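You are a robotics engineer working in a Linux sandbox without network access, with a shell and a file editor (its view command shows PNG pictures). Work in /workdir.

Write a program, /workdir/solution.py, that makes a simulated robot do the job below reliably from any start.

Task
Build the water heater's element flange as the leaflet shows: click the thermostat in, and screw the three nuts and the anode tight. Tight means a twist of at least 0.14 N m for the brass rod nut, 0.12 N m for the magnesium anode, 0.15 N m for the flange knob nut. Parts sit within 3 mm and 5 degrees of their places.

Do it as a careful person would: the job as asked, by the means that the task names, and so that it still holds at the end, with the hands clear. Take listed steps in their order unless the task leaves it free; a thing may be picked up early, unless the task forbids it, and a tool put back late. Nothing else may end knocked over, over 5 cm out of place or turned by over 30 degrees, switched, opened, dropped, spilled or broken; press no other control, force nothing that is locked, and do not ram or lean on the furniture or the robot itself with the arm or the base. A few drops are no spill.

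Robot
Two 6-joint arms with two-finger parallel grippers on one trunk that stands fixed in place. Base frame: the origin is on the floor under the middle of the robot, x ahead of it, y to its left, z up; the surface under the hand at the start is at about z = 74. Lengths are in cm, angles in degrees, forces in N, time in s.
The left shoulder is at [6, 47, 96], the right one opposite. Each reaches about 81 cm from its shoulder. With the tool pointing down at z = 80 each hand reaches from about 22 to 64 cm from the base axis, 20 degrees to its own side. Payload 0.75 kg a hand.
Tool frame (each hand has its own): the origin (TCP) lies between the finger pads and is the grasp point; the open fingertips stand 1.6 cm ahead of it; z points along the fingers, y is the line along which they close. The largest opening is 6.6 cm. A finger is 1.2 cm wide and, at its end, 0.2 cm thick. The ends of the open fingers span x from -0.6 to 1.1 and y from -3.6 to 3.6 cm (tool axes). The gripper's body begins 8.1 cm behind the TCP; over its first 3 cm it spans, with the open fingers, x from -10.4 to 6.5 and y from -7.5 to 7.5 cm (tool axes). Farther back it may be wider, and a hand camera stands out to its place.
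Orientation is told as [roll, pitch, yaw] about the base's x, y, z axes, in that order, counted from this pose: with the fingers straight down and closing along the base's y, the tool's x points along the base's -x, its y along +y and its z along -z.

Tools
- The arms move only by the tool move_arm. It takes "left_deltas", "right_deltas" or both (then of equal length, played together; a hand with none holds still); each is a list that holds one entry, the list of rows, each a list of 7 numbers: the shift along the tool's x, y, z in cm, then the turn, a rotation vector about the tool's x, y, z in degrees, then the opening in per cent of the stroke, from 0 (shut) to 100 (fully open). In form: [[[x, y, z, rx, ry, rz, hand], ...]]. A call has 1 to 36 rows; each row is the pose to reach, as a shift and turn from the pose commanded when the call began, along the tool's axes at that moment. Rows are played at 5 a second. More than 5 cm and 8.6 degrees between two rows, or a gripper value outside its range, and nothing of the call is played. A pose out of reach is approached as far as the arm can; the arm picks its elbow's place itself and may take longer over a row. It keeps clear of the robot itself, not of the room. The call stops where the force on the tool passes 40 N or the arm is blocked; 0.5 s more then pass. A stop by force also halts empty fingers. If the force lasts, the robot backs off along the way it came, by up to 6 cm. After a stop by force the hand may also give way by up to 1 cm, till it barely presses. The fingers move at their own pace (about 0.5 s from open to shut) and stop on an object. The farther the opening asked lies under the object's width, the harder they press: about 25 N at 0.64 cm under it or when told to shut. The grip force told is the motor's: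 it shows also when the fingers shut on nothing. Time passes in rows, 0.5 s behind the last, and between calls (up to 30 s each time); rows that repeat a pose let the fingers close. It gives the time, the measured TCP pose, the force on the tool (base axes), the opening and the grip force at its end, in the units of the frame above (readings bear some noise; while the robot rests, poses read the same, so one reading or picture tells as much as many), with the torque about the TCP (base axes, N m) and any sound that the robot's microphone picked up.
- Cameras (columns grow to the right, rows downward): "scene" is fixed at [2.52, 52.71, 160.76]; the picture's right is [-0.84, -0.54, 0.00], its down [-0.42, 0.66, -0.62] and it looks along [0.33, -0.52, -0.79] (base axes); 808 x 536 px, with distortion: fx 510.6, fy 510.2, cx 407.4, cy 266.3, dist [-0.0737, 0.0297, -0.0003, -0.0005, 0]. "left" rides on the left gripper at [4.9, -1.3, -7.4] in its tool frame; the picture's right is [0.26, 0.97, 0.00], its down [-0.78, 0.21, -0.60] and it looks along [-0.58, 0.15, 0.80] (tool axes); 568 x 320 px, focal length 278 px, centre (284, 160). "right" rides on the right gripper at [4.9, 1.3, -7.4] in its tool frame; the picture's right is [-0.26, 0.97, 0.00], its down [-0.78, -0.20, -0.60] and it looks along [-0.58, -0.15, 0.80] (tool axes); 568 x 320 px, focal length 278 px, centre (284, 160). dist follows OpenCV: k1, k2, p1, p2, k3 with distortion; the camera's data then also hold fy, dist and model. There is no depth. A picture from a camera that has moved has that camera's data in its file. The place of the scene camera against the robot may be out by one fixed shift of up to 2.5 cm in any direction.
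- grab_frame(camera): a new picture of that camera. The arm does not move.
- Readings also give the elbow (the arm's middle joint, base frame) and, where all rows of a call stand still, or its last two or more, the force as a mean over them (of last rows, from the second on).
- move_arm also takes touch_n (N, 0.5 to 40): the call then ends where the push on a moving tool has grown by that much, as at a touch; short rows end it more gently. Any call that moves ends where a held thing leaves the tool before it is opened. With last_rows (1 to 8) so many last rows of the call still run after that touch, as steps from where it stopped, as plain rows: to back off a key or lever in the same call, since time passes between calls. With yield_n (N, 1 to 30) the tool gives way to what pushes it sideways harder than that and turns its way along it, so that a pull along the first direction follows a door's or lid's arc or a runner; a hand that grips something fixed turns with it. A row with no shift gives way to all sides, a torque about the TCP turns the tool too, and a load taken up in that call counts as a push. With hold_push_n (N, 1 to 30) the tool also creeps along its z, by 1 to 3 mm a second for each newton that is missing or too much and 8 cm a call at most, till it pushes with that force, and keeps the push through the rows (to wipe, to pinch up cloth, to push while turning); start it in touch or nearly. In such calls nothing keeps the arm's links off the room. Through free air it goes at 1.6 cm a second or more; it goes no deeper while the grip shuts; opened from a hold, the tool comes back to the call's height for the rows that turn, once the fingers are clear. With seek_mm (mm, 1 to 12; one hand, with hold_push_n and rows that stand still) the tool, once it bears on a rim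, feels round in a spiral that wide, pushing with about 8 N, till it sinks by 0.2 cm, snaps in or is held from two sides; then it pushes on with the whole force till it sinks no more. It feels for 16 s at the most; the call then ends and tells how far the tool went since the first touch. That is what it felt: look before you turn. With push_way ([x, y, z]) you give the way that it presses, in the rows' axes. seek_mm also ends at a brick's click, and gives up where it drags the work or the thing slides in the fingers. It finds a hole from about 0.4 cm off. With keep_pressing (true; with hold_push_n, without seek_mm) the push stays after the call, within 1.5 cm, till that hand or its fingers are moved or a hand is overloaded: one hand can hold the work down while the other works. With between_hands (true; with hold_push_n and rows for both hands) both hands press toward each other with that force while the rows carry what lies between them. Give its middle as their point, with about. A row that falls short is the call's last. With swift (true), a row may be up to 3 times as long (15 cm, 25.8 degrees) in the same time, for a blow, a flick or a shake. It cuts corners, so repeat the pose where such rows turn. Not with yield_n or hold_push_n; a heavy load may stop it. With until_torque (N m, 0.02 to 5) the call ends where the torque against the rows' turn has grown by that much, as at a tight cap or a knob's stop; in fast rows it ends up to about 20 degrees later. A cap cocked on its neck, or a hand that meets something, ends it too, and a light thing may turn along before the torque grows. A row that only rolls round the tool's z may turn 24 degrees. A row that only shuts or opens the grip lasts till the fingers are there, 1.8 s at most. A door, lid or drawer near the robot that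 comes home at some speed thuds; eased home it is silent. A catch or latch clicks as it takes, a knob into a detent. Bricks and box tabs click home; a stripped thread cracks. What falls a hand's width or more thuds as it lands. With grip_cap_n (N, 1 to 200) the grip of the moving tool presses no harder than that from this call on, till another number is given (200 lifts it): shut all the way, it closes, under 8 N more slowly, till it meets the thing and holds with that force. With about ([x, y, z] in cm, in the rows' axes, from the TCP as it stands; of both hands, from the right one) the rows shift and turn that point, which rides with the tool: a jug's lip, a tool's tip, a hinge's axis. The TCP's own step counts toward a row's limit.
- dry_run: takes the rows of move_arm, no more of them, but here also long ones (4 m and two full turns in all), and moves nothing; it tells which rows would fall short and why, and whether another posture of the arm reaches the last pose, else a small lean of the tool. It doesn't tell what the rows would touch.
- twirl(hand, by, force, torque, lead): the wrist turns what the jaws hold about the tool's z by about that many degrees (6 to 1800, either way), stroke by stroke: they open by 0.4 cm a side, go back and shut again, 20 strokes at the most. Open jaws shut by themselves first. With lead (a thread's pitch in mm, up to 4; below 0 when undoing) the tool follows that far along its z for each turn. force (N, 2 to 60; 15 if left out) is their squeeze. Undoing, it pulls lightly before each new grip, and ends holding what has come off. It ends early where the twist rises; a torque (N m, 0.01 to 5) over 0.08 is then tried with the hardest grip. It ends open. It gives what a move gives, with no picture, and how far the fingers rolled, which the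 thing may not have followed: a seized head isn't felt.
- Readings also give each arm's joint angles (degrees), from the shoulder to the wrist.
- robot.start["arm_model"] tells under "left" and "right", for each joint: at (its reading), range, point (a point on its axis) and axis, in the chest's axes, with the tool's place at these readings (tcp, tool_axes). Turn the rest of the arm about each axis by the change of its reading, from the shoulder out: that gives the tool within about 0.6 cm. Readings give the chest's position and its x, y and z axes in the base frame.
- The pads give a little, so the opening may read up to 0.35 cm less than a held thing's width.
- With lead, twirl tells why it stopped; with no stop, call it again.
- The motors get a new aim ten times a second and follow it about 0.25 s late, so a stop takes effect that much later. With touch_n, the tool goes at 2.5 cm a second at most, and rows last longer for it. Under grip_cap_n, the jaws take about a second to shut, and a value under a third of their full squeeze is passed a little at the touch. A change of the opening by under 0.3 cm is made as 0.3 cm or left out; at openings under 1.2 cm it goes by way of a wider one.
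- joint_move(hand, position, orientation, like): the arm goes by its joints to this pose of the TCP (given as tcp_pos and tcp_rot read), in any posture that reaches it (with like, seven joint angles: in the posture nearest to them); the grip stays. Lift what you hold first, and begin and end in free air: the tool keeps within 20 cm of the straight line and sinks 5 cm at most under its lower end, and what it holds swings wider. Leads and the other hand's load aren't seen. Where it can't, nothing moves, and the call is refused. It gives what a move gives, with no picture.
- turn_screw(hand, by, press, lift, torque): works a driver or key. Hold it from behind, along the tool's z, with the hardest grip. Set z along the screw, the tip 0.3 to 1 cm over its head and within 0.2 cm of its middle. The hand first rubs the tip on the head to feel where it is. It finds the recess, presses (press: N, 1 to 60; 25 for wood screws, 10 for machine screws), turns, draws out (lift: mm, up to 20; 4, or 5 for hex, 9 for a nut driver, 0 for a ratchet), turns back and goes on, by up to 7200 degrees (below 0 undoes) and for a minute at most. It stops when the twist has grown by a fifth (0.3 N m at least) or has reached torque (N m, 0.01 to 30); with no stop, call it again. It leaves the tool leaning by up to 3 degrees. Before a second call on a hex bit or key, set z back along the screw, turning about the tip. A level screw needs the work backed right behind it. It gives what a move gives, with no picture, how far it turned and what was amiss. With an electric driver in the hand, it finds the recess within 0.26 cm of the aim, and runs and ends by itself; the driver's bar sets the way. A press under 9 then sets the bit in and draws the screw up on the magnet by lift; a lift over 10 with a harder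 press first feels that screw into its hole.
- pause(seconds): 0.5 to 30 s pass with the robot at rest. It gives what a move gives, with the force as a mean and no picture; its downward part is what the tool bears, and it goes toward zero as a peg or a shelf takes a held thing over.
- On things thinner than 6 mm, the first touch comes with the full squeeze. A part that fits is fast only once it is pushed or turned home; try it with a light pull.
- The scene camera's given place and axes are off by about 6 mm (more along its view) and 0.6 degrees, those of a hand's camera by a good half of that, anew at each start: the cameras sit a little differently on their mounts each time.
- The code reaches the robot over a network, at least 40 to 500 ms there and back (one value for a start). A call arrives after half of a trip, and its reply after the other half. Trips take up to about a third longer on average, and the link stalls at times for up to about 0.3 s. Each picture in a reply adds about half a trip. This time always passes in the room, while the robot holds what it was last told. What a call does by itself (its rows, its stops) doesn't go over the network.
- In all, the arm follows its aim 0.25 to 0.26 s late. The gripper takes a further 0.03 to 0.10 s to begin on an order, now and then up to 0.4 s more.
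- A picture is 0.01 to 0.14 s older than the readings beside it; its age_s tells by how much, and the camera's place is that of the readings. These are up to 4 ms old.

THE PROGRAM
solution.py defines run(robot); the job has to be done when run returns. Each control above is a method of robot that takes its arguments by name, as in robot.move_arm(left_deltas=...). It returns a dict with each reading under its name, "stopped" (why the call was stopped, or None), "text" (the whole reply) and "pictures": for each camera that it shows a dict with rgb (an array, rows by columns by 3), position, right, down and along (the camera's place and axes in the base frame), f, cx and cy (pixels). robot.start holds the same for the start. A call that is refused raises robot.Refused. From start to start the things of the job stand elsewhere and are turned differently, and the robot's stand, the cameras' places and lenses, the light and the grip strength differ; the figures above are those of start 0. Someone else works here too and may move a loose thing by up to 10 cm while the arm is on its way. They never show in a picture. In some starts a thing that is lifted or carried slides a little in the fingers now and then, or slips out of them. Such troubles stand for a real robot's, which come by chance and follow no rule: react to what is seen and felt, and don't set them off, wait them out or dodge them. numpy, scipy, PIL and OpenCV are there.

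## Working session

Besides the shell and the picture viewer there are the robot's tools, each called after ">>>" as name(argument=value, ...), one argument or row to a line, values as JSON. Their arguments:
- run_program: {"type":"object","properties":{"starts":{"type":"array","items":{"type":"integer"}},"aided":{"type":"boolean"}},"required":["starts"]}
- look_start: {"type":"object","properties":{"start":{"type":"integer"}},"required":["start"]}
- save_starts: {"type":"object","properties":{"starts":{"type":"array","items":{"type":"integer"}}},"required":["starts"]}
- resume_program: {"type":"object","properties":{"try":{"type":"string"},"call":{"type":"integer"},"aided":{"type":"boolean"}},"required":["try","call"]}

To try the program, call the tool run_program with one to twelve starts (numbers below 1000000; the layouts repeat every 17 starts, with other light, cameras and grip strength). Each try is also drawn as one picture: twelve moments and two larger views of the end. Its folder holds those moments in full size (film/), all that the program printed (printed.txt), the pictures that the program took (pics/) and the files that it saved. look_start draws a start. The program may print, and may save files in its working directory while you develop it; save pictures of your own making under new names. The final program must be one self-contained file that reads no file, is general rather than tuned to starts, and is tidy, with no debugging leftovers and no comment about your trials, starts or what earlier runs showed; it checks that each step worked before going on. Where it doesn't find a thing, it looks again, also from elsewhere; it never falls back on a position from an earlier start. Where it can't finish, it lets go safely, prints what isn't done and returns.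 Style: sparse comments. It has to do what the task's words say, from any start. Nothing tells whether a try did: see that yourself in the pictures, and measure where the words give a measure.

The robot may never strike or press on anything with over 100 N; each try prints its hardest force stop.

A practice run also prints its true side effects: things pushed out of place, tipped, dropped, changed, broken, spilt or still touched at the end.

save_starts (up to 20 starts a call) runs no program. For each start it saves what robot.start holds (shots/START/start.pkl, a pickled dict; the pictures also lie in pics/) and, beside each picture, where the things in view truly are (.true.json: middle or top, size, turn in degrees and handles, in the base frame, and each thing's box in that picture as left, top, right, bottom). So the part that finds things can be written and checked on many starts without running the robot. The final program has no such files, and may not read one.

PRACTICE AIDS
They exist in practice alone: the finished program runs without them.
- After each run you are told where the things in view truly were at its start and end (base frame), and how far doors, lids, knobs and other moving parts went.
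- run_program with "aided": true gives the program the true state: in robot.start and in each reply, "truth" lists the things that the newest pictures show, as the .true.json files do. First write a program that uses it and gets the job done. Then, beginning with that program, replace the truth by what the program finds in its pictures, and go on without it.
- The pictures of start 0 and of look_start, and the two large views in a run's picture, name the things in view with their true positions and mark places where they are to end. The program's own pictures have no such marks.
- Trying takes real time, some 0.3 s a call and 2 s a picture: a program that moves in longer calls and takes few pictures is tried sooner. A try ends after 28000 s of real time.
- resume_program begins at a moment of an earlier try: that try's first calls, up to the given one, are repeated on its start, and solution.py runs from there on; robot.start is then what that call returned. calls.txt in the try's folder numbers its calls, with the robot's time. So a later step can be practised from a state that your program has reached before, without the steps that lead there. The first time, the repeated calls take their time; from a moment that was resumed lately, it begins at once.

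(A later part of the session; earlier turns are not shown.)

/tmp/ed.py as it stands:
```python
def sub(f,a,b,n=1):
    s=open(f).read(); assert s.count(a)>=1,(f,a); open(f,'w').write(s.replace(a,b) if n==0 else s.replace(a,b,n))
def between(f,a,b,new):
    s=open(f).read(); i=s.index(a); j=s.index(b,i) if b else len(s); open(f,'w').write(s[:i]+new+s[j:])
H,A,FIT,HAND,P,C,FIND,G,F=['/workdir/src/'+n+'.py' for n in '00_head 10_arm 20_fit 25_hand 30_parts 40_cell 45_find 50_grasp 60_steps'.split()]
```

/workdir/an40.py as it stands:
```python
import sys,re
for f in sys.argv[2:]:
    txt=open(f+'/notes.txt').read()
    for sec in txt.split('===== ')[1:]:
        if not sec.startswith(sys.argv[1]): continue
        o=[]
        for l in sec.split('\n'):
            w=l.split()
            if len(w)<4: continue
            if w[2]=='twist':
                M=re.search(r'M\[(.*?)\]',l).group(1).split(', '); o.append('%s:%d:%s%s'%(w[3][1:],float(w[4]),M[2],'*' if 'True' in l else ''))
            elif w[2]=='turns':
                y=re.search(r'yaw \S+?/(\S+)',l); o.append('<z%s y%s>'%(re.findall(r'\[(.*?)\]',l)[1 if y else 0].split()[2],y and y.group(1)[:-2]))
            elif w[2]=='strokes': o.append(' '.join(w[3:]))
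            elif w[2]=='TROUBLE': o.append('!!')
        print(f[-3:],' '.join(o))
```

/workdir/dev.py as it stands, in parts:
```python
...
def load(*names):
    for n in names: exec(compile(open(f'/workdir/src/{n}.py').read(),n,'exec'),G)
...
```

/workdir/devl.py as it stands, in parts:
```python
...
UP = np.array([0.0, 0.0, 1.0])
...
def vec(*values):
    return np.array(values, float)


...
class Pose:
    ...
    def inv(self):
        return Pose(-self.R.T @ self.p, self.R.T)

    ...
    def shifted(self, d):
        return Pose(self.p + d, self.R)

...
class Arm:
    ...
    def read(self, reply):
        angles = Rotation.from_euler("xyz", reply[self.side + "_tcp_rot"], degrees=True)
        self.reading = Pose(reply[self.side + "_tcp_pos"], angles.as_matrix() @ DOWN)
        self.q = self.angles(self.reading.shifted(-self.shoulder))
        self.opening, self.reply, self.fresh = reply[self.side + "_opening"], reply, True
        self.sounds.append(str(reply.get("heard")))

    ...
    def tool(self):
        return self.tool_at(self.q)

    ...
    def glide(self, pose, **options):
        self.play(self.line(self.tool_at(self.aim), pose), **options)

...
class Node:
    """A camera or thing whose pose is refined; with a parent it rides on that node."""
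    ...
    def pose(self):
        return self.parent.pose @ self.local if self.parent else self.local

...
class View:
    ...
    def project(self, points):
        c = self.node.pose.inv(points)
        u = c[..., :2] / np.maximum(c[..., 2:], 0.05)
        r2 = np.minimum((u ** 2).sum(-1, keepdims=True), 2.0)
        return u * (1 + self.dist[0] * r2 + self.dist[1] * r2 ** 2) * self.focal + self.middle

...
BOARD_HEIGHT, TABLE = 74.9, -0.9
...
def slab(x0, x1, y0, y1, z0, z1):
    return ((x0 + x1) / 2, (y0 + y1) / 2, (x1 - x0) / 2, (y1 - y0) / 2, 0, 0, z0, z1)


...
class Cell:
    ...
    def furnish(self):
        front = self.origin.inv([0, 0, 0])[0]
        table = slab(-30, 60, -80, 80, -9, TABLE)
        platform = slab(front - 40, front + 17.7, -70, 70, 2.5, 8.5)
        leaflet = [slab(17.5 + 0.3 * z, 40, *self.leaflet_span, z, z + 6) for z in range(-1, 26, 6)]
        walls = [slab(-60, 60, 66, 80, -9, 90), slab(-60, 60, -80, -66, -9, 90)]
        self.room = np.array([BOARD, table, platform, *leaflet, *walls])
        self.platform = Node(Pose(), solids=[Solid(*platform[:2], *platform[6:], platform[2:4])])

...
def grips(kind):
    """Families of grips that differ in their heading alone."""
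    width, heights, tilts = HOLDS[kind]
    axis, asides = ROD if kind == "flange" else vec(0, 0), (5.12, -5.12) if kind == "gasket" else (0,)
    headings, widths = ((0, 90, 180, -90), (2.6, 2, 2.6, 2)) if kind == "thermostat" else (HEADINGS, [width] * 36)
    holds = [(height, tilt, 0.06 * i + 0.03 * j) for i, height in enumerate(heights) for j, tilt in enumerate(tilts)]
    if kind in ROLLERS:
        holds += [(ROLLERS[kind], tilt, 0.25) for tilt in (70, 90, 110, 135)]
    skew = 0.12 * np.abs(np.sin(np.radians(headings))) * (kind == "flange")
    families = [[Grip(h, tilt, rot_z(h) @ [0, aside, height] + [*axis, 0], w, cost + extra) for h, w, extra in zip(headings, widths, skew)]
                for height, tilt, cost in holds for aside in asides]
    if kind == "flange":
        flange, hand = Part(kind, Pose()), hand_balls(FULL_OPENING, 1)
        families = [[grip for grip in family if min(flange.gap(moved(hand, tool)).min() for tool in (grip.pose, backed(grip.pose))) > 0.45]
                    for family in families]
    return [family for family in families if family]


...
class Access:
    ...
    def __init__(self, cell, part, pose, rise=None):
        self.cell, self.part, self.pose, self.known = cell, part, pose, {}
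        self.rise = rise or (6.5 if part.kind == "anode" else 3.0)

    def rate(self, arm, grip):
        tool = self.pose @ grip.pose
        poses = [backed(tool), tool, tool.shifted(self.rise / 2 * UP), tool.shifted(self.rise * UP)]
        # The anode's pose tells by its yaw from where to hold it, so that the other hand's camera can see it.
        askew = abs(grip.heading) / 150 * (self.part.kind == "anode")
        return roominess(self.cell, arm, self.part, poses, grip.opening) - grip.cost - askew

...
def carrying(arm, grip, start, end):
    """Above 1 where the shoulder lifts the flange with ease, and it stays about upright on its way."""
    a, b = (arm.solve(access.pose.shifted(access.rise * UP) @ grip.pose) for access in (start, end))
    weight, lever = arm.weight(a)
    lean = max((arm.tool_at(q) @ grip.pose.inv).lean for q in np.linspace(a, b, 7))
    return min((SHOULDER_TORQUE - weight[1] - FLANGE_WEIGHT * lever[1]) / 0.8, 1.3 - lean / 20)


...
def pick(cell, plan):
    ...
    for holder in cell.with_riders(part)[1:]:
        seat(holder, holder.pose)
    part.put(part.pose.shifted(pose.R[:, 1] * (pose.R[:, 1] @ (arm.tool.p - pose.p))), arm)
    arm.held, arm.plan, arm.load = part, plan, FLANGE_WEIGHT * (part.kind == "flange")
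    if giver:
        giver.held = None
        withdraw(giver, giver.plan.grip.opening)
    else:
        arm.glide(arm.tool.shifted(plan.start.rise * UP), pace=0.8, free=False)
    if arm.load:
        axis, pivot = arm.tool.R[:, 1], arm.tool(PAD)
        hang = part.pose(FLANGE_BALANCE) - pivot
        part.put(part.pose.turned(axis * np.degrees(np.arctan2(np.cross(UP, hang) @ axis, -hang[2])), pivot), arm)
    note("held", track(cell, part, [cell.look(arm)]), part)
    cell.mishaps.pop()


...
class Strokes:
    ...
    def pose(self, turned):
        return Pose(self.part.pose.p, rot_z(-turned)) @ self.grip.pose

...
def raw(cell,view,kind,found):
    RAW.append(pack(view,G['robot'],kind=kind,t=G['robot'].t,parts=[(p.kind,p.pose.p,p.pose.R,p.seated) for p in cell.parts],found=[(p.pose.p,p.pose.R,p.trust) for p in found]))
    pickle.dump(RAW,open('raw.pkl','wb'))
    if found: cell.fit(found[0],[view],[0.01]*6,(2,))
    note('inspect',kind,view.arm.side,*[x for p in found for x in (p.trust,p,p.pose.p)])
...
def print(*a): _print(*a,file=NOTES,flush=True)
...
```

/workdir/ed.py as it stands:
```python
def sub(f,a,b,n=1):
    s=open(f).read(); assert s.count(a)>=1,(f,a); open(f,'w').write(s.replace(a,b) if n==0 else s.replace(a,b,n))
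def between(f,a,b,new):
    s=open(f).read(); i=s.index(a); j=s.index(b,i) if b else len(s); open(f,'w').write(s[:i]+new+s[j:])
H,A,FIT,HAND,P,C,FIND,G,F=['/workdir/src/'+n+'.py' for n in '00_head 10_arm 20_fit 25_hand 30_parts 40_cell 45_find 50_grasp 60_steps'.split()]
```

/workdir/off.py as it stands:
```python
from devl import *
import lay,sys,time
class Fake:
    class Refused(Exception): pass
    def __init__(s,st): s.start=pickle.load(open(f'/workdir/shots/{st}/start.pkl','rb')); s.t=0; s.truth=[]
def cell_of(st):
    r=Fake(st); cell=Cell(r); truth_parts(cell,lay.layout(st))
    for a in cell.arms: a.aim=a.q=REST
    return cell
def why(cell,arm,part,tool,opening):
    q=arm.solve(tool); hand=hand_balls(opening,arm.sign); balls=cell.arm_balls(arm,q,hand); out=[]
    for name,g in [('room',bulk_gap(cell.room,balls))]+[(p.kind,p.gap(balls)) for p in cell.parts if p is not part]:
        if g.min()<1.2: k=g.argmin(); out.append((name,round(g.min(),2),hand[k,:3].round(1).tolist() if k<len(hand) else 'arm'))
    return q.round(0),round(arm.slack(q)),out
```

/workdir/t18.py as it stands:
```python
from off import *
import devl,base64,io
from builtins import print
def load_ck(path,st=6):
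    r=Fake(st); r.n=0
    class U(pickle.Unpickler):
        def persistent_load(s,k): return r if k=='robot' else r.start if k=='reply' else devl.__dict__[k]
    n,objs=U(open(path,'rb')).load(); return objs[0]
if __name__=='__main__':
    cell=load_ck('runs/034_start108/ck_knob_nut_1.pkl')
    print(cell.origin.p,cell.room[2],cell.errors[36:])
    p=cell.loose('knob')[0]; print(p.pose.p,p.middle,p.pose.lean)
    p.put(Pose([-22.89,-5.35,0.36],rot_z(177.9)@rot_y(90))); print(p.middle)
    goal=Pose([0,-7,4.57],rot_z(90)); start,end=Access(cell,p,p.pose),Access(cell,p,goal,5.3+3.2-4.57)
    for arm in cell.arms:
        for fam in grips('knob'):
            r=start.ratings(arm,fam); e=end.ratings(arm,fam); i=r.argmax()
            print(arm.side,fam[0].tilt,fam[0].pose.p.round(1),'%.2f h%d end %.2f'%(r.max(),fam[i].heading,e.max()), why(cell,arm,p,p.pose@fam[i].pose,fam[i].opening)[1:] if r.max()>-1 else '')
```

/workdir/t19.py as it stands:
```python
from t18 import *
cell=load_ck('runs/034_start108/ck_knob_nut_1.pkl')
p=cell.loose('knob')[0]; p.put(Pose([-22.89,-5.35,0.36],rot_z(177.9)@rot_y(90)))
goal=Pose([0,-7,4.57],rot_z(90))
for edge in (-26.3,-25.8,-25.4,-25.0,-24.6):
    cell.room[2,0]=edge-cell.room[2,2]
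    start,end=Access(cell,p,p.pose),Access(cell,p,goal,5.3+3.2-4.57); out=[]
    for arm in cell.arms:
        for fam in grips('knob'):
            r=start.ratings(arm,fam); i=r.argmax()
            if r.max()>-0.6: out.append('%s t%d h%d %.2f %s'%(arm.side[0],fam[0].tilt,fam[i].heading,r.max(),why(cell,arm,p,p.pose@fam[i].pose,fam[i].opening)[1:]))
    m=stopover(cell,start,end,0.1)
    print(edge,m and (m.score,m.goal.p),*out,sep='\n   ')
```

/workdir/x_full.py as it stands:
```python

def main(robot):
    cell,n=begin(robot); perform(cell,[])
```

```bash
cd /workdir; cat > t20.py <<'E'
from t18 import *
R=pickle.load(open('runs/034_start108/raw.pkl','rb')); ims=[]
for r in [x for x in R if x['kind']=='knob'][1:3]:
    pic=dict(r['pic']); pic['rgb']=cv2.imdecode(pic['rgb'],1); v=View(pic,Node(Pose(*r['cam'])))
    im=cv2.resize(np.clip((pic['rgb'][:,:,::-1]/255.)**0.5*255,0,255).astype(np.uint8),None,fx=2,fy=2)
    for x,z,c in ((17.7,8.5,(0,0,255)),(17.7,2.5,(0,255,0)),(18.5,-0.9,(255,0,0))):
        P=np.array([[x-43.45,y,z] for y in np.arange(-20,12,1.0)]); u=v.project(P)*2
        for a in u:
            if np.abs(a).max()<3000: cv2.circle(im,(int(a[0]),int(a[1])),2,c,-1)
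    ims.append(im); print(r['cam'][0])
cv2.imwrite('tmp/plat.png',np.vstack(ims))
E
python t20.py
```

```text
[-13.78 -19.74  10.22]
[-13.92 -15.55  11.49]
```

View /workdir/tmp/plat.png

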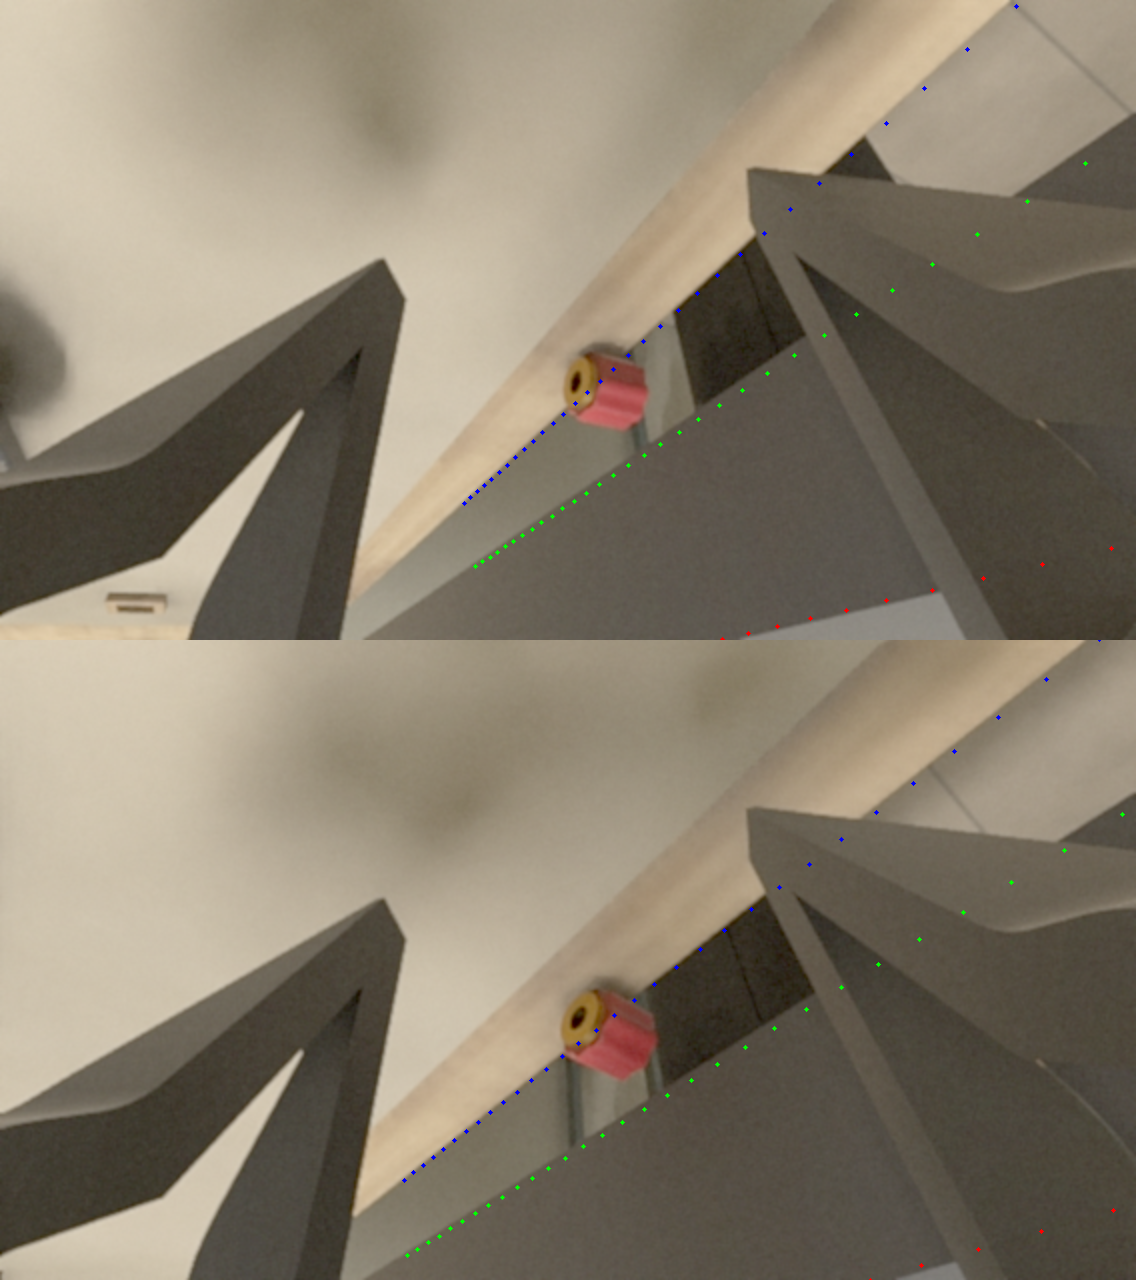

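```bash
cd /workdir; cp -r src tmp/src_v8; python - <<'E'
from ed import *
sub(C,"""        front = self.origin.inv([0, 0, 0])[0]
        table = slab(-30, 60, -80, 80, -9, TABLE)
        platform = slab(front - 40, front + 17.7, -70, 70, 2.5, 8.5)
""","""        self.platform_edge = 17.7 - self.arms[0].base.p[0]
        table = slab(-30, 60, -80, 80, -9, TABLE)
        platform = slab(self.platform_edge - 60, self.platform_edge, -70, 70, 2.5, 8.5)
""")
sub(G,"""        self.rise = rise or (6.5 if part.kind == "anode" else 3.0)
""","""        self.rise = rise or (6.5 if part.kind == "anode" else 3.0)
        self.lift = vec(np.clip(cell.platform_edge + 2.2 - pose(part.skin)[:, 0].min(), 0, 1.8), 0, self.rise)
""")
sub(G,"tool.shifted(self.rise / 2 * UP), tool.shifted(self.rise * UP)]","tool.shifted(self.lift / 2), tool.shifted(self.lift)]")
sub(G,"access.pose.shifted(access.rise * UP)","access.pose.shifted(access.lift)")
sub(G,"for tilt in (70, 90, 110, 135)]","for tilt in (70, 90, 110, 122, 135)]")
sub(F,"arm.glide(arm.tool.shifted(plan.start.rise * UP), pace=0.8, free=False)","arm.glide(arm.tool.shifted(plan.start.lift), pace=0.8, free=False)")
E
./build.sh x_tools.py x_full.py; cp solution.py devl.py
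python - <<'E'
import re
s=open('/workdir/t19.py').read()
s=s.replace("cell.room[2,0]=edge-cell.room[2,2]","cell.room[2,0]=edge-cell.room[2,2]; cell.platform_edge=edge").replace("r.max()>-0.6","r.max()>0")
open('/workdir/t19.py','w').write(s)
E
python t19.py | cut -c1-150
```

```text
2163 solution.py
-26.3
   (np.float64(0.6552795191125433), array([-17.74,  -5.4 ,   1.3 ]))
   l t110 h0 0.63 (17, [('room', np.float64(0.43), [0.7, 2.2, 1.6])])
   l t122 h0 0.43 (11, [('room', np.float64(0.41), [0.7, -2.2, 1.6])])
   l t135 h0 0.15 (3, [('room', np.float64(0.42), [0.7, 2.2, 1.6])])
   r t110 h0 0.66 (27, [('room', np.float64(0.43), [0.7, -2.2, 1.6])])
   r t122 h0 0.64 (22, [('room', np.float64(0.41), [0.7, 2.2, 1.6])])
   r t135 h0 0.54 (15, [('room', np.float64(0.42), [0.7, 2.2, 1.6])])
-25.8
   (np.float64(0.6449020824250645), array([-12.1 , -11.04,   1.3 ]))
   l t110 h0 0.20 (17, [('room', np.float64(0.43), [0.7, 2.2, 1.6])])
   l t122 h0 0.43 (11, [('room', np.float64(0.41), [0.7, -2.2, 1.6])])
   l t135 h0 0.15 (3, [('room', np.float64(0.42), [0.7, 2.2, 1.6])])
   r t110 h0 0.20 (27, [('room', np.float64(0.43), [0.7, -2.2, 1.6])])
   r t122 h0 0.64 (22, [('room', np.float64(0.41), [0.7, 2.2, 1.6])])
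   r t135 h0 0.54 (15, [('room', np.float64(0.42), [0.7, 2.2, 1.6])])
-25.4
   (np.float64(0.6449020824250645), array([-12.1 , -11.04,   1.3 ]))
   l t122 h0 0.43 (11, [('room', np.float64(0.41), [0.7, -2.2, 1.6])])
   l t135 h0 0.15 (3, [('room', np.float64(0.42), [0.7, 2.2, 1.6])])
   r t122 h0 0.64 (22, [('room', np.float64(0.41), [0.7, 2.2, 1.6])])
   r t135 h0 0.54 (15, [('room', np.float64(0.42), [0.7, 2.2, 1.6])])
-25.0
   (np.float64(0.6418404130736853), array([-12.1 , -11.04,   1.3 ]))
   l t122 h0 0.43 (11, [('room', np.float64(0.33), [-0.6, 2.7, -0.7])])
   l t135 h0 0.15 (3, [('room', np.float64(0.42), [0.7, 2.2, 1.6])])
   r t122 h0 0.64 (22, [('room', np.float64(0.33), [-0.6, 2.7, -0.7])])
   r t135 h0 0.54 (15, [('room', np.float64(0.42), [0.7, 2.2, 1.6])])
-24.6
   (np.float64(0.543747975405478), array([-12.7, -11.2,   1.3]))
   l t135 h0 0.15 (3, [('room', np.float64(0.38), [-0.6, 2.7, -0.7])])
   r t135 h0 0.54 (15, [('room', np.float64(0.38), [-0.6, 2.7, -0.7])])
```

```bash
cd /workdir; for k in rod knob anode; do echo "--- $k"; python an40.py $k runs/034_* | cut -c1-210; done
```

```text
--- rod
102 right 90 70 40 <z17.2 y197> <z17.22 y197> <z17.02 y109> <z16.76 y-13> <z16.61 y116> .13:69:0.1 .10:70:0.08 .14:69:0.13 <z16.55 y267> 0.14:60:-0.13* 0.29:16:-0.28* .22:44:0.21 <z16.54 y219>
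103 right 80 70 40 <z17.16 y18> <z17.2 y18> <z16.96 y243> <z16.7 y48> <z16.61 y-29> .11:69:0.08 .13:69:0.1 .15:69:0.13 <z16.54 y121> .13:69:0.1 .48:70:0.45 0.03:20:-0.03* .13:45:0.12 <z16.51 y38>
105 left -10 70 40 <z17.15 y-11> <z17.16 y-11> <z16.89 y-10> <z16.58 y82> .15:69:0.12 .17:69:0.15 .15:69:0.13 <z16.54 y229> .02:70:0.0 .11:69:0.09 .28:70:0.25 <z16.51 y32> 0.20:2:-0.19* 0.17:0:-0.15* .47:45:0.4
107 right 90 70 40 <z17.18 y14> <z17.18 y14> <z16.94 y195> <z16.7 y21> <z16.56 y-31> .13:69:0.11 .10:69:0.07 .10:70:0.07 <z16.59 y118> .19:69:0.16 .12:70:0.09 0.11:35:-0.11* <z16.5 y34> 0.12:2:-0.1* .25:44:0.25
108 right 90 70 40 <z17.19 y-28> <z17.19 y-28> <z16.96 y142> <z16.7 y-30> <z16.61 y-71> .11:69:0.08 .12:70:0.09 .06:69:0.05 <z16.52 y86> .17:69:0.15 0.19:15:-0.19* 0.30:15:-0.29* .38:44:0.38 <z16.53 y-11>
109 left -10 70 40 <z17.21 y18> <z17.22 y18> <z16.95 y128> <z16.7 y-55> <z16.58 y-55> .07:69:0.05 .14:69:0.12 .21:69:0.19 <z16.51 y93> 0.32:50:-0.32* 0.33:11:-0.32* .16:45:0.15 <z16.5 y36>
110 left -10 70 40 <z17.25 y24> <z17.26 y24> <z16.96 y129> <z16.72 y-51> <z16.58 y233> .13:69:0.1 .14:70:0.11 .14:70:0.11 <z16.59 y31> .48:70:0.46 .09:69:0.07 0.17:30:-0.16* .40:45:0.39 <z16.53 y-20>
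112 left -10 70 40 <z17.2 y260> <z17.21 y260> <z16.94 y-61> <z16.67 y45> <z16.62 y130> .11:69:0.1 .10:69:0.08 .14:69:0.12 <z16.51 y-80> 0.23:29:-0.22* 0.16:13:-0.16* .13:44:0.12 <z16.52 y236>
113 left -10 70 40 <z17.17 y212> <z17.18 y212> <z16.89 y4> <z16.63 y92> .14:70:0.12 .15:70:0.12 .12:69:0.11 <z16.59 y256> .11:69:0.09 .13:69:0.1 .14:69:0.11 <z16.53 y53> .13:69:0.11 .20:69:0.19 0.20:24:-0.2* <z
114 right 90 70 40 <z17.19 y168> <z17.17 y168> <z16.94 y-28> <z16.7 y148> <z16.57 y67> .12:70:0.09 .14:70:0.11 .12:69:0.1 <z16.53 y220> .22:69:0.19 0.18:13:-0.17* 0.22:13:-0.21* 0.02:45:-0.02 <z16.49 y139>
116 left -10 70 40 <z17.19 y176> <z17.17 y176> <z16.91 y215> <z16.61 y261> .12:69:0.1 .09:69:0.06 .11:69:0.09 <z16.56 y50> .09:69:0.07 .12:69:0.11 .29:69:0.27 <z16.55 y213> 0.28:2:-0.26* .49:45:0.48 <z16.52 y19
118 left -10 70 40 <z17.17 y-73> <z17.21 y-73> <z16.93 y49> <z16.68 y217> <z16.56 y221> .10:69:0.08 .06:69:0.05 .13:69:0.11 <z16.53 y10> .42:69:0.4 0.21:21:-0.2* .14:44:0.13 <z16.48 y-73>
--- knob
102 !! left -70 70 42 <z4.54 y189> <z4.6 y189> <z4.41 y94> <z4.27 y-23> <z4.09 y199> <z3.96 y112> <z3.84 y196> .16:69:0.16 0.32:54:-0.3* 0.43:15:-0.42* .40:45:0.38 <z3.82 y63>
102 right 130 70 34 <z4.55 y149> <z4.53 y149> <z4.19 y214> <z3.88 y-26> 0.06:62:-0.06* .07:70:0.06 .04:70:0.03 <z3.8 y130> .07:69:0.06 .35:69:0.34 .10:44:0.09 <z3.79 y6>
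103 left -50 70 34 <z4.57 y-58> <z4.63 y-58> <z4.43 y135> <z4.26 y-26> <z4.1 y190> <z3.91 y38> <z3.83 y207> .22:71:0.18 0.20:14:-0.2* 0.08:19:-0.07* .16:45:0.15 <z3.85 y179>
103 right 110 70 34 <z4.53 y-44> <z4.54 y-44> <z4.2 y-25> <z3.84 y63> .00:70:0.0 0.02:70:-0.02 0.01:69:-0.01 <z3.78 y211> .13:69:0.13 .12:40:0.13* .12:70:0.12 <z3.78 y174> 0.34:4:-0.32* .03:45:0.02 <z3.78 y174>
105 left -30 70 34 <z4.56 y203> <z4.55 y203> <z4.32 y237> <z4.08 y-53> <z3.87 y82> .15:69:0.13 .16:69:0.14 .14:69:0.12 <z3.82 y235> .16:68:0.14 .25:69:0.23 .60:69:0.58 !! left -30 70 34 <z3.77 y69> <z3.8 y69> .
105 right 100 70 34 <z4.54 y22> <z4.54 y22> <z4.09 y145> <z3.76 y-81> 0.26:50:-0.26* .52:70:0.51 .16:44:0.15 <z3.78 y246>
107 left -50 70 34 <z4.58 y152> <z4.56 y152> <z4.35 y-73> <z4.13 y53> <z3.96 y197> <z3.83 y-83> .18:70:0.15 .14:70:0.11 .12:70:0.09 <z3.79 y67> .15:70:0.13 0.29:36:-0.29* 0.07:2:-0.07* .64:44:0.62 <z3.77 y26>
107 right 110 70 34 <z4.51 y102> <z4.5 y102> <z4.04 y195> <z3.76 y6> .22:70:0.21 0.10:20:-0.09* .38:43:0.38 <z3.75 y-21>
108 left -80 70 42 <z4.58 y244> <z4.63 y244> <z4.44 y50> <z4.28 y-76> <z4.13 y240> <z3.94 y46> <z3.83 y158> .45:68:0.44 0.37:10:-0.36* .25:45:0.21 <z3.82 y114>
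108 !! !! !! !! !! !!
109 left -50 70 34 <z4.55 y-75> <z4.58 y-75> <z4.42 y129> <z4.26 y-29> <z4.08 y154> <z3.9 y15> <z3.84 y200> 0.16:21:-0.16* 0.25:26:-0.25* .57:44:0.55 <z3.82 y158>
109 right 110 70 34 <z4.5 y145> <z4.54 y145> <z4.2 y207> <z3.85 y-83> .02:69:0.02 0.05:69:-0.05 .00:69:0.0 <z3.8 y61> .08:69:0.08 0.37:1:-0.35* 0.45:2:-0.43* .22:43:0.21 <z3.79 y-18>
110 left -30 70 34 <z4.57 y223> <z4.57 y223> <z4.32 y178> <z4.08 y206> <z3.94 y110> <z3.84 y129> .30:69:0.27 .30:70:0.28 0.07:2:-0.07* .42:43:0.42 <z3.83 y34>
110 right 130 70 34 <z4.54 y121> <z4.52 y121> <z4.14 y92> <z3.8 y87> .16:69:0.16 0.07:9:-0.05* 0.26:4:-0.24* .43:42:0.45 <z3.77 y-1>
112 !! left -50 70 34 <z4.57 y-33> <z4.6 y-33> <z4.42 y159> <z4.24 y-20> <z4.05 y151> <z3.91 y50> <z3.81 y232> 0.36:28:-0.35* 0.19:2:-0.19* .64:44:0.62 <z3.84 y202>
112 right 110 70 34 <z4.53 y17> <z4.6 y17> <z4.13 y133> <z3.8 y-87> .40:70:0.39 .37:70:0.37 .41:70:0.4 .19:45:0.17 <z3.79 y245>
113 left -30 70 34 <z4.54 y-46> <z4.53 y-46> <z4.3 y41> <z4.09 y135> <z3.91 y-56> <z3.87 y43> .13:69:0.11 .13:69:0.11 0.37:64:-0.35* <z3.86 y199> .13:69:0.1 0.08:1:-0.08* .44:44:0.43 <z3.82 y186>
113 right 100 70 34 <z4.57 y40> <z4.6 y40> <z4.22 y-29> <z3.81 y240> .31:69:0.3 0.09:69:-0.09 !! right 90 70 34 <z3.79 y198> <z3.78 y198> .26:69:0.24 .28:69:0.27 0.20:4:-0.19* .04:45:0.04 <z3.78 y196>
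114 left -50 70 34 <z4.53 y191> <z4.58 y191> <z4.36 y-29> <z4.18 y156> <z3.97 y-74> <z3.83 y-73> .18:70:0.14 .16:70:0.12 0.30:67:-0.29* <z3.79 y86> 0.34:31:-0.34* .56:45:0.54 <z3.8 y68>
114 right 110 70 34 <z4.56 y-29> <z4.57 y-29> <z4.17 y143> <z3.82 y229> .17:70:0.17 0.29:16:-0.28* 0.21:15:-0.2* .21:44:0.2 <z3.82 y207>
116 left -60 70 34 <z4.56 y242> <z4.6 y242> <z4.42 y98> <z4.27 y9> <z4.14 y238> <z3.95 y108> <z3.86 y244> .14:70:0.12 0.32:56:-0.31* 0.31:14:-0.31* .52:45:0.5 <z3.84 y113>
116 right 110 70 34 <z4.55 y122> <z4.55 y122> <z4.11 y-57> <z3.79 y100> .07:69:0.07 .40:69:0.4 !! right 110 70 34 <z3.77 y-7> <z3.78 y-7> 0.39:9:-0.37* 0.35:9:-0.33* .22:44:0.21 <z3.78 y-7>
118 left -40 70 34 <z4.59 y32> <z4.56 y32> <z4.38 y164> <z4.17 y-62> <z3.99 y80> <z3.85 y77> .14:70:0.12 .19:69:0.17 0.20:23:-0.2* <z3.82 y-86> 0.12:2:-0.12* .45:45:0.43 <z3.81 y263>
118 right 130 70 34 <z4.48 y267> <z4.5 y267> <z4.17 y-38> <z3.91 y116> <z3.74 y167> .17:69:0.16 .38:69:0.37 .38:70:0.37 <z3.75 y97> 0.27:10:-0.25* .31:45:0.27 <z3.77 y96>
--- anode
102 left 0 100 40 <z5.43 y88> <z5.42 y88> .13:99:0.1 .16:100:0.14 .12:99:0.1 <z5.31 y146> .11:100:0.08 .09:100:0.06 .15:100:0.12 <z5.21 y200> .12:100:0.09 .09:100:0.06 .12:99:0.1 <z5.11 y259> .12:100:0.08 .13:1
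103 right 100 100 40 <z5.41 y88> <z5.41 y88> .16:99:0.12 .16:99:0.13 .17:99:0.14 <z5.31 y148> .17:99:0.15 .14:99:0.11 .16:98:0.15 <z5.21 y211> .14:99:0.11 .17:99:0.14 .15:100:0.12 <z5.1 y-86> .13:99:0.1 .06:99:
105 right 90 90 48 <z5.43 y97> <z5.44 y97> .17:89:0.15 .21:89:0.17 .19:90:0.14 <z5.34 y187> .19:89:0.14 .18:90:0.13 .19:89:0.15 <z5.25 y-84> .20:89:0.15 .20:90:0.16 .22:89:0.18 <z5.15 y6> .16:89:0.11 .15:89:0.0
107 right 100 100 40 <z5.41 y90> <z5.44 y90> .12:99:0.09 .13:100:0.09 .13:99:0.1 <z5.35 y150> .10:100:0.06 .15:99:0.11 .15:99:0.1 <z5.25 y208> .11:100:0.07 0.06:100:-0.06 .10:99:0.07 <z5.13 y266> .15:100:0.11 .
109 right 100 100 48 <z5.45 y80> <z5.45 y80> .18:99:0.13 .19:99:0.15 .17:99:0.13 <z5.34 y136> .16:100:0.11 .15:99:0.11 .16:99:0.12 <z5.24 y192> .16:99:0.12 .14:99:0.1 .17:100:0.12 <z5.13 y254> .18:99:0.14 .19:9
110 right 100 100 40 <z5.6 y89> <z5.42 y89> .09:100:0.06 .11:99:0.08 .11:99:0.08 <z5.33 y146> .14:99:0.12 .10:99:0.07 .13:100:0.1 <z5.23 y198> .13:99:0.1 .12:99:0.09 .10:99:0.08 <z5.12 y255> .10:99:0.06 .13:99:
112 right 100 100 40 <z5.56 y93> <z5.43 y93> .17:99:0.14 .14:99:0.11 .15:99:0.12 <z5.32 y149> .15:99:0.11 .11:99:0.08 .18:100:0.15 <z5.21 y206> .12:99:0.08 .16:99:0.12 .16:99:0.14 <z5.09 y261> .14:99:0.1 .14:99
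113 right 90 90 48 <z5.45 y89> <z5.46 y89> .17:89:0.11 .19:89:0.13 .18:90:0.12 <z5.36 y179> .19:90:0.13 .13:90:0.08 .17:90:0.11 <z5.27 y269> .18:90:0.12 .17:90:0.12 .19:90:0.13 <z5.18 y-1> .19:90:0.13 .13:90:0.
114 right 100 100 40 <z5.43 y90> <z5.43 y90> .12:99:0.09 .17:99:0.14 .16:100:0.12 <z5.33 y149> .19:100:0.15 .14:99:0.1 .17:99:0.13 <z5.23 y208> .17:100:0.13 .17:99:0.13 .14:99:0.09 <z5.12 y262> .16:99:0.12 .17:
116 left 0 100 48 <z5.42 y80> <z5.41 y80> .12:99:0.07 .16:99:0.11 .18:99:0.14 <z5.33 y142> .16:98:0.12 .11:99:0.06 .08:99:0.03 <z5.22 y200> .16:99:0.11 .18:98:0.14 .14:99:0.08 <z5.12 y260> .16:99:0.11 .14:99:0.
118 right 100 100 40 <z5.55 y91> <z5.41 y91> .15:100:0.12 .14:100:0.11 .13:99:0.1 <z5.32 y148> .12:100:0.09 .13:99:0.1 .11:100:0.08 <z5.2 y203> .11:99:0.08 .12:99:0.09 .11:99:0.08 <z5.1 y260> .14:100:0.11 .15:9
```

```bash
cd /workdir; python an40.py anode runs/034_* | sed -E 's/^([0-9]+ [a-z]+).*(.{150})$/\1 ..\2/'; echo; for n in 105 113 116; do grep -B6 -A8 TROUBLE runs/034_start$n/notes.txt | cut -c1-165 | grep -v -E "^Attempt"; echo ======; done
```

```text
102 left ..1 <z5.11 y259> .12:100:0.08 .13:100:0.1 .10:100:0.07 <z5. y-46> .16:99:0.13 .16:99:0.13 0.19:30:-0.18* <z4.92 y90> .32:100:0.29 .21:45:0.2 <z4.93 y90>
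103 right ..2 <z5.1 y-86> .13:99:0.1 .06:99:0.04 .11:100:0.08 <z5.01 y-27> .17:99:0.13 .14:99:0.11 0.16:61:-0.16* <z4.9 y89> 0.15:43:-0.14* .21:44:0.2 <z4.92 y89>
105 right ..5 y6> .16:89:0.11 .15:89:0.09 .23:90:0.17 <z5.06 y97> .19:90:0.14 .16:90:0.1 .22:90:0.16 <z4.97 y186> .43:89:0.38 0.33:1:-0.3* .32:45:0.32 <z4.94 y97>
107 right ..3 y266> .15:100:0.11 .13:100:0.09 .10:100:0.06 <z5.03 y-36> .12:100:0.08 .09:100:0.05 0.18:40:-0.17* <z4.94 y84> 0.28:14:-0.26* .11:44:0.1 <z4.95 y76>
109 right ..2 <z5.13 y254> .18:99:0.14 .19:99:0.15 .14:100:0.1 <z5.03 y-46> .15:99:0.12 .16:99:0.12 .39:99:0.35 <z4.96 y80> 0.19:14:-0.18* .27:44:0.25 <z4.95 y80>
110 right .. y255> .10:99:0.06 .13:99:0.1 .12:99:0.09 <z5.02 y-57> .13:99:0.1 .18:99:0.15 .21:99:0.2 <z4.94 y75> .33:99:0.31 0.25:1:-0.23* .09:44:0.09 <z4.94 y75>
112 right ..14 <z5.09 y261> .14:99:0.1 .14:99:0.11 .19:99:0.16 <z4.99 y-44> .13:99:0.09 .20:99:0.17 0.23:14:-0.22* <z4.92 y100> .34:99:0.3 .17:44:0.16 <z4.92 y94>
113 right ..13 .13:90:0.08 .13:89:0.08 <z5.08 y89> .17:89:0.13 .16:89:0.11 .17:89:0.13 <z4.99 y179> .38:89:0.32 .15:89:0.12 0.16:25:-0.15* .23:45:0.22 <z4.95 y90>
114 right .. <z5.12 y262> .16:99:0.12 .17:99:0.12 .15:99:0.11 <z5.02 y-43> .15:99:0.11 .16:100:0.12 0.26:17:-0.24* <z4.94 y95> .32:99:0.28 .18:44:0.17 <z4.93 y90>
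116 left ..8 <z5.12 y260> .16:99:0.11 .14:99:0.09 .12:99:0.07 <z5.02 y-37> .15:99:0.11 .17:99:0.14 .49:99:0.44 <z4.95 y80> 0.15:44:-0.15* .40:44:0.39 <z4.93 y80>
118 right ..z5.1 y260> .14:100:0.11 .15:99:0.12 .12:100:0.09 <z5.01 y-43> .16:99:0.13 .15:99:0.12 0.25:32:-0.24* <z4.94 y91> 0.25:1:-0.23* .25:45:0.24 <z4.94 y91>

1058 #538/180 twist 0.14 69.49 [ 0.23  0.08 -0.03] 2.3 F[-5.6, 2.8, 1.5] M[-0.17, -0.07, 0.12] False
1062 #542/182 turns 0.73 err [ 0.06  0.02 -0.08] yaw 0.0/235.0 lean 0.0/0 [0.06 7.02 3.82] (177.62 0.74) (94.52 0.66) [-0.02 -0.06  0.09] [-0.32 -2.27  0.05]
1073 #545/182 twist 0.16 68.86 [ 0.21  0.12 -0.03] 2.44 F[-4.8, 1.5, 0.5] M[-0.09, -0.1, 0.14] False
1085 #549/182 twist 0.25 69.37 [ 0.23  0.16 -0.06] 2.3 F[-6.3, 2.9, 1.0] M[0.18, -0.16, 0.23] False
1097 #553/182 twist 0.60 69.33 [ 0.22  0.14 -0.02] 2.37 F[-7.1, 3.2, -0.3] M[-0.03, -0.05, 0.58] False
1099 #554/182 TROUBLE the left arm stopped: out of reach
1103 #558/183 strokes left -30 70 34
1109 #564/185 turns 0.62 err [ 0.09  0.05 -0.13] yaw 0.0/69.0 lean 0.0/0 [0.09 7.05 3.77] (176.87 0.75) (116.60 0.82) [0. 0. 0.] [-0.34 -2.26  0.  ]
1113 #568/187 turns 0.64 err [ 0.01  0.02 -0.1 ] yaw 0.0/69.0 lean 0.0/0 [0.01 7.02 3.8 ] (164.04 0.72) (112.41 0.74) [ 0.08 -0.1   0.1 ] [-0.34 -2.23 -0.23]
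1121 #570/187 idle 0.14 4.07 F[-8.3, 4.5, 1.4] M[-0.04, -0.07, 0.11]
1132 #573/187 twist 0.67 69.73 [ 0.27 -0.01  0.01] 2.37 F[-7.7, 3.4, 1.1] M[-0.04, -0.15, 0.64] False
1146 #577/187 twist 0.49 69.66 [ 0.26  0.   -0.04] 2.37 F[-5.6, 2.5, 0.5] M[0.0, 0.08, 0.47] False
1156 #581/187 twist -0.31 15.81 [0.14 0.03 0.  ] 2.28 F[-1.2, 1.9, 4.8] M[-0.21, 0.28, -0.31] True
1167 #587/187 twist 0.37 44.41 [ 0.25  0.   -0.  ] 2.44 F[-6.1, 3.8, 1.1] M[0.06, -0.17, 0.35] False
======
 386 #230/82 inspect block left 0.60 err [-0.04  0.1  -0.07] yaw 0.0/72.0 lean 0.0/0 [-16.34  36.3   -0.07]
 386 #230/83 seen 0.60 err [-0.04  0.1  -0.07] yaw 0.0/72.0 lean 0.0/0 [-16.34  36.3   -0.07]
 386 #230/83 plan block 0.88 left -130 42 -40.00 [ 0.   1.2 14. ]
 395 #233/84 pre 0.72 err [-0.06 -0.   -0.1 ] yaw -0.0/72.0 lean 0.0/0
 400 #236/84 shut 4.46 [ 0.09 -0.03 -0.07  0.02 -0.06  0.08]
 402 #237/84 TROUBLE the left arm stopped: stopped in row 5 (left hand): the held thing left the tool; the commanded pose is now the measured one
 416 #246/86 inspect block left 0.52 err [-0.07  0.11 -0.03] yaw -0.1/65.0 lean 0.0/0 [-16.37  36.31  -0.03]
 416 #246/87 seen 0.52 err [-0.07  0.11 -0.03] yaw -0.1/65.0 lean 0.0/0 [-16.37  36.31  -0.03]
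 416 #246/87 plan block 0.88 left -130 42 -40.00 [ 0.   1.2 14. ]
 424 #249/88 pre 0.64 err [-0.51 -0.38 -0.11] yaw -0.1/65.0 lean 0.0/0
 429 #252/88 shut 4.39 [ 0.01 -0.04 -0.04 -0.2  -0.18  0.16]
 431 #254/89 held 0.65 err [-0.36 -0.36 -0.08] yaw -0.6/65.0 lean 3.1/0
 440 #258/91 over 0.60 err [ 0.15 -0.19 -0.06] yaw 89.7/156.0 lean 2.6/1 [ 0.1   0.07  6.84 -1.61 -2.09 -0.27]
 446 #262/93 align 0.64 err [ 0.21 -0.11 -0.07] yaw 90.2/156.0 lean 0.4/4 [0.01 0.2  4.53 0.19 0.33 0.19]
--
1214 #640/223 turns 0.61 err [-0.07 -0.09 -0.08] yaw 0.0/-29.0 lean 0.0/0 [-0.07 -7.09  4.22] (185.51 0.59) (142.53 0.69) [-0.12  0.14  0.01] [-1.93 -1.59  0.1 ]
1236 #645/225 turns 0.60 err [-0.04 -0.06 -0.09] yaw 0.0/240.0 lean 0.0/0 [-0.04 -7.06  3.81] (184.83 0.61) (130.31 0.69) [-0.08  0.17 -0.  ] [-1.93 -1.6   0.06]
1244 #647/225 idle -0.07 4.09 F[-2.8, -2.6, 1.3] M[-0.05, 0.12, -0.07]
1253 #650/225 twist 0.31 69.80 [0.02 0.06 0.13] 2.42 F[-5.2, -5.8, -0.1] M[0.18, -0.09, 0.3] False
1264 #654/225 twist -0.09 69.14 [0.19 0.29 0.15] 1.93 F[0.8, 0.1, 0.2] M[0.33, -0.07, -0.09] False
1271 #657/225 TROUBLE the grip missed the knob
1276 #661/226 strokes right 90 70 34
1291 #667/228 turns 0.58 err [-0.08 -0.03 -0.11] yaw 0.0/198.0 lean 0.0/0 [-0.11 -7.04  3.79] (169.62 0.58) (155.18 0.75) [0. 0. 0.] [-2.36 -2.04 -2.74]
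1295 #671/230 turns 0.64 err [-0.02 -0.02 -0.12] yaw -0.0/198.0 lean 0.0/0 [-0.06 -7.03  3.78] (161.18 0.57) (136.28 0.77) [-0.03  0.06 -0.04] [-2.36 -2.01 -2.96]
1304 #673/230 idle 0.08 4.09 F[-4.5, -6.0, 1.1] M[0.14, -0.04, 0.07]
1313 #676/230 twist 0.26 69.98 [0.04 0.01 0.01] 2.46 F[-5.4, -7.4, 2.1] M[0.23, 0.01, 0.24] False
1325 #680/230 twist 0.28 69.50 [0.06 0.01 0.03] 2.46 F[-4.9, -6.6, 0.9] M[0.16, 0.01, 0.27] False
1333 #684/230 twist -0.20 4.13 [-0.02  0.08 -0.07] 2.3 F[-3.2, -1.4, -3.6] M[0.0, -0.16, -0.19] True
1342 #690/230 twist 0.04 45.16 [-0.13 -0.12 -0.34] 2.3 F[5.7, 4.3, -3.3] M[-0.01, 0.39, 0.04] False
======
1344 #678/229 turns 0.65 err [ 0.02 -0.09 -0.09] yaw 0.0/-57.0 lean 0.0/0 [ 0.02 -7.09  4.11] (172.52 0.65) (138.88 0.78) [ 0.51 -0.57 -0.41] [ 1.71 -1.66  1.16]
1364 #683/231 turns 0.65 err [ 0.08 -0.06 -0.11] yaw 0.0/100.0 lean 0.0/0 [ 0.08 -7.06  3.79] (166.62 0.66) (124.06 0.62) [ 0.32 -0.2   0.09] [ 1.69 -1.66  1.11]
1371 #685/231 idle -0.01 4.09 F[0.6, 0.0, -0.8] M[-0.04, 0.09, -0.01]
1381 #688/231 twist 0.07 69.33 [-0.28 -0.14 -0.05] 2.29 F[-10.0, -9.5, 0.3] M[0.34, 0.02, 0.07] False
1395 #692/231 twist 0.40 69.56 [-0.08  0.05 -0.04] 2.42 F[-3.5, -3.3, 0.1] M[0.19, 0.01, 0.4] False
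1406 #696/231 TROUBLE the right arm stopped: stopped in row 15 (right hand): the held thing left the tool; the commanded pose is now the measured one
1411 #700/232 strokes right 110 70 34
1417 #706/234 turns 0.66 err [ 0.13 -0.08 -0.13] yaw 0.0/-7.0 lean 0.0/0 [ 0.04 -7.09  3.77] (164.70 0.67) (136.02 0.66) [0. 0. 0.] [ 2.42 -1.1   4.68]
1421 #710/236 turns 0.59 err [ 0.11 -0.05 -0.12] yaw 0.0/-7.0 lean 0.0/0 [ 0.02 -7.06  3.78] (155.88 0.65) (124.23 0.62) [-0.03  0.08  0.16] [ 2.45 -1.12  4.65]
1428 #712/236 idle -0.01 4.09 F[3.8, 3.9, -1.9] M[-0.03, 0.09, -0.01]
1435 #715/236 twist -0.39 9.84 [-0.05  0.04  0.11] 2.29 F[-7.4, -3.3, -2.8] M[0.08, -0.31, -0.37] True
1443 #721/236 twist -0.35 9.49 [-0.1   0.08  0.05] 2.29 F[-7.2, -3.1, -2.9] M[0.12, -0.35, -0.33] True
1452 #727/236 twist 0.22 44.63 [0.01 0.16 0.12] 2.39 F[6.7, 5.1, -2.5] M[0.01, 0.2, 0.21] False
1455 #731/238 turns 0.66 err [-0.03 -0.06 -0.12] yaw 0.0/-7.0 lean 0.0/0 [ 0.01 -7.07  3.78] (156.29 0.64) (124.32 0.64) [-0.15 -0.03  0.07] [ 2.39 -1.14  4.39]
======
```

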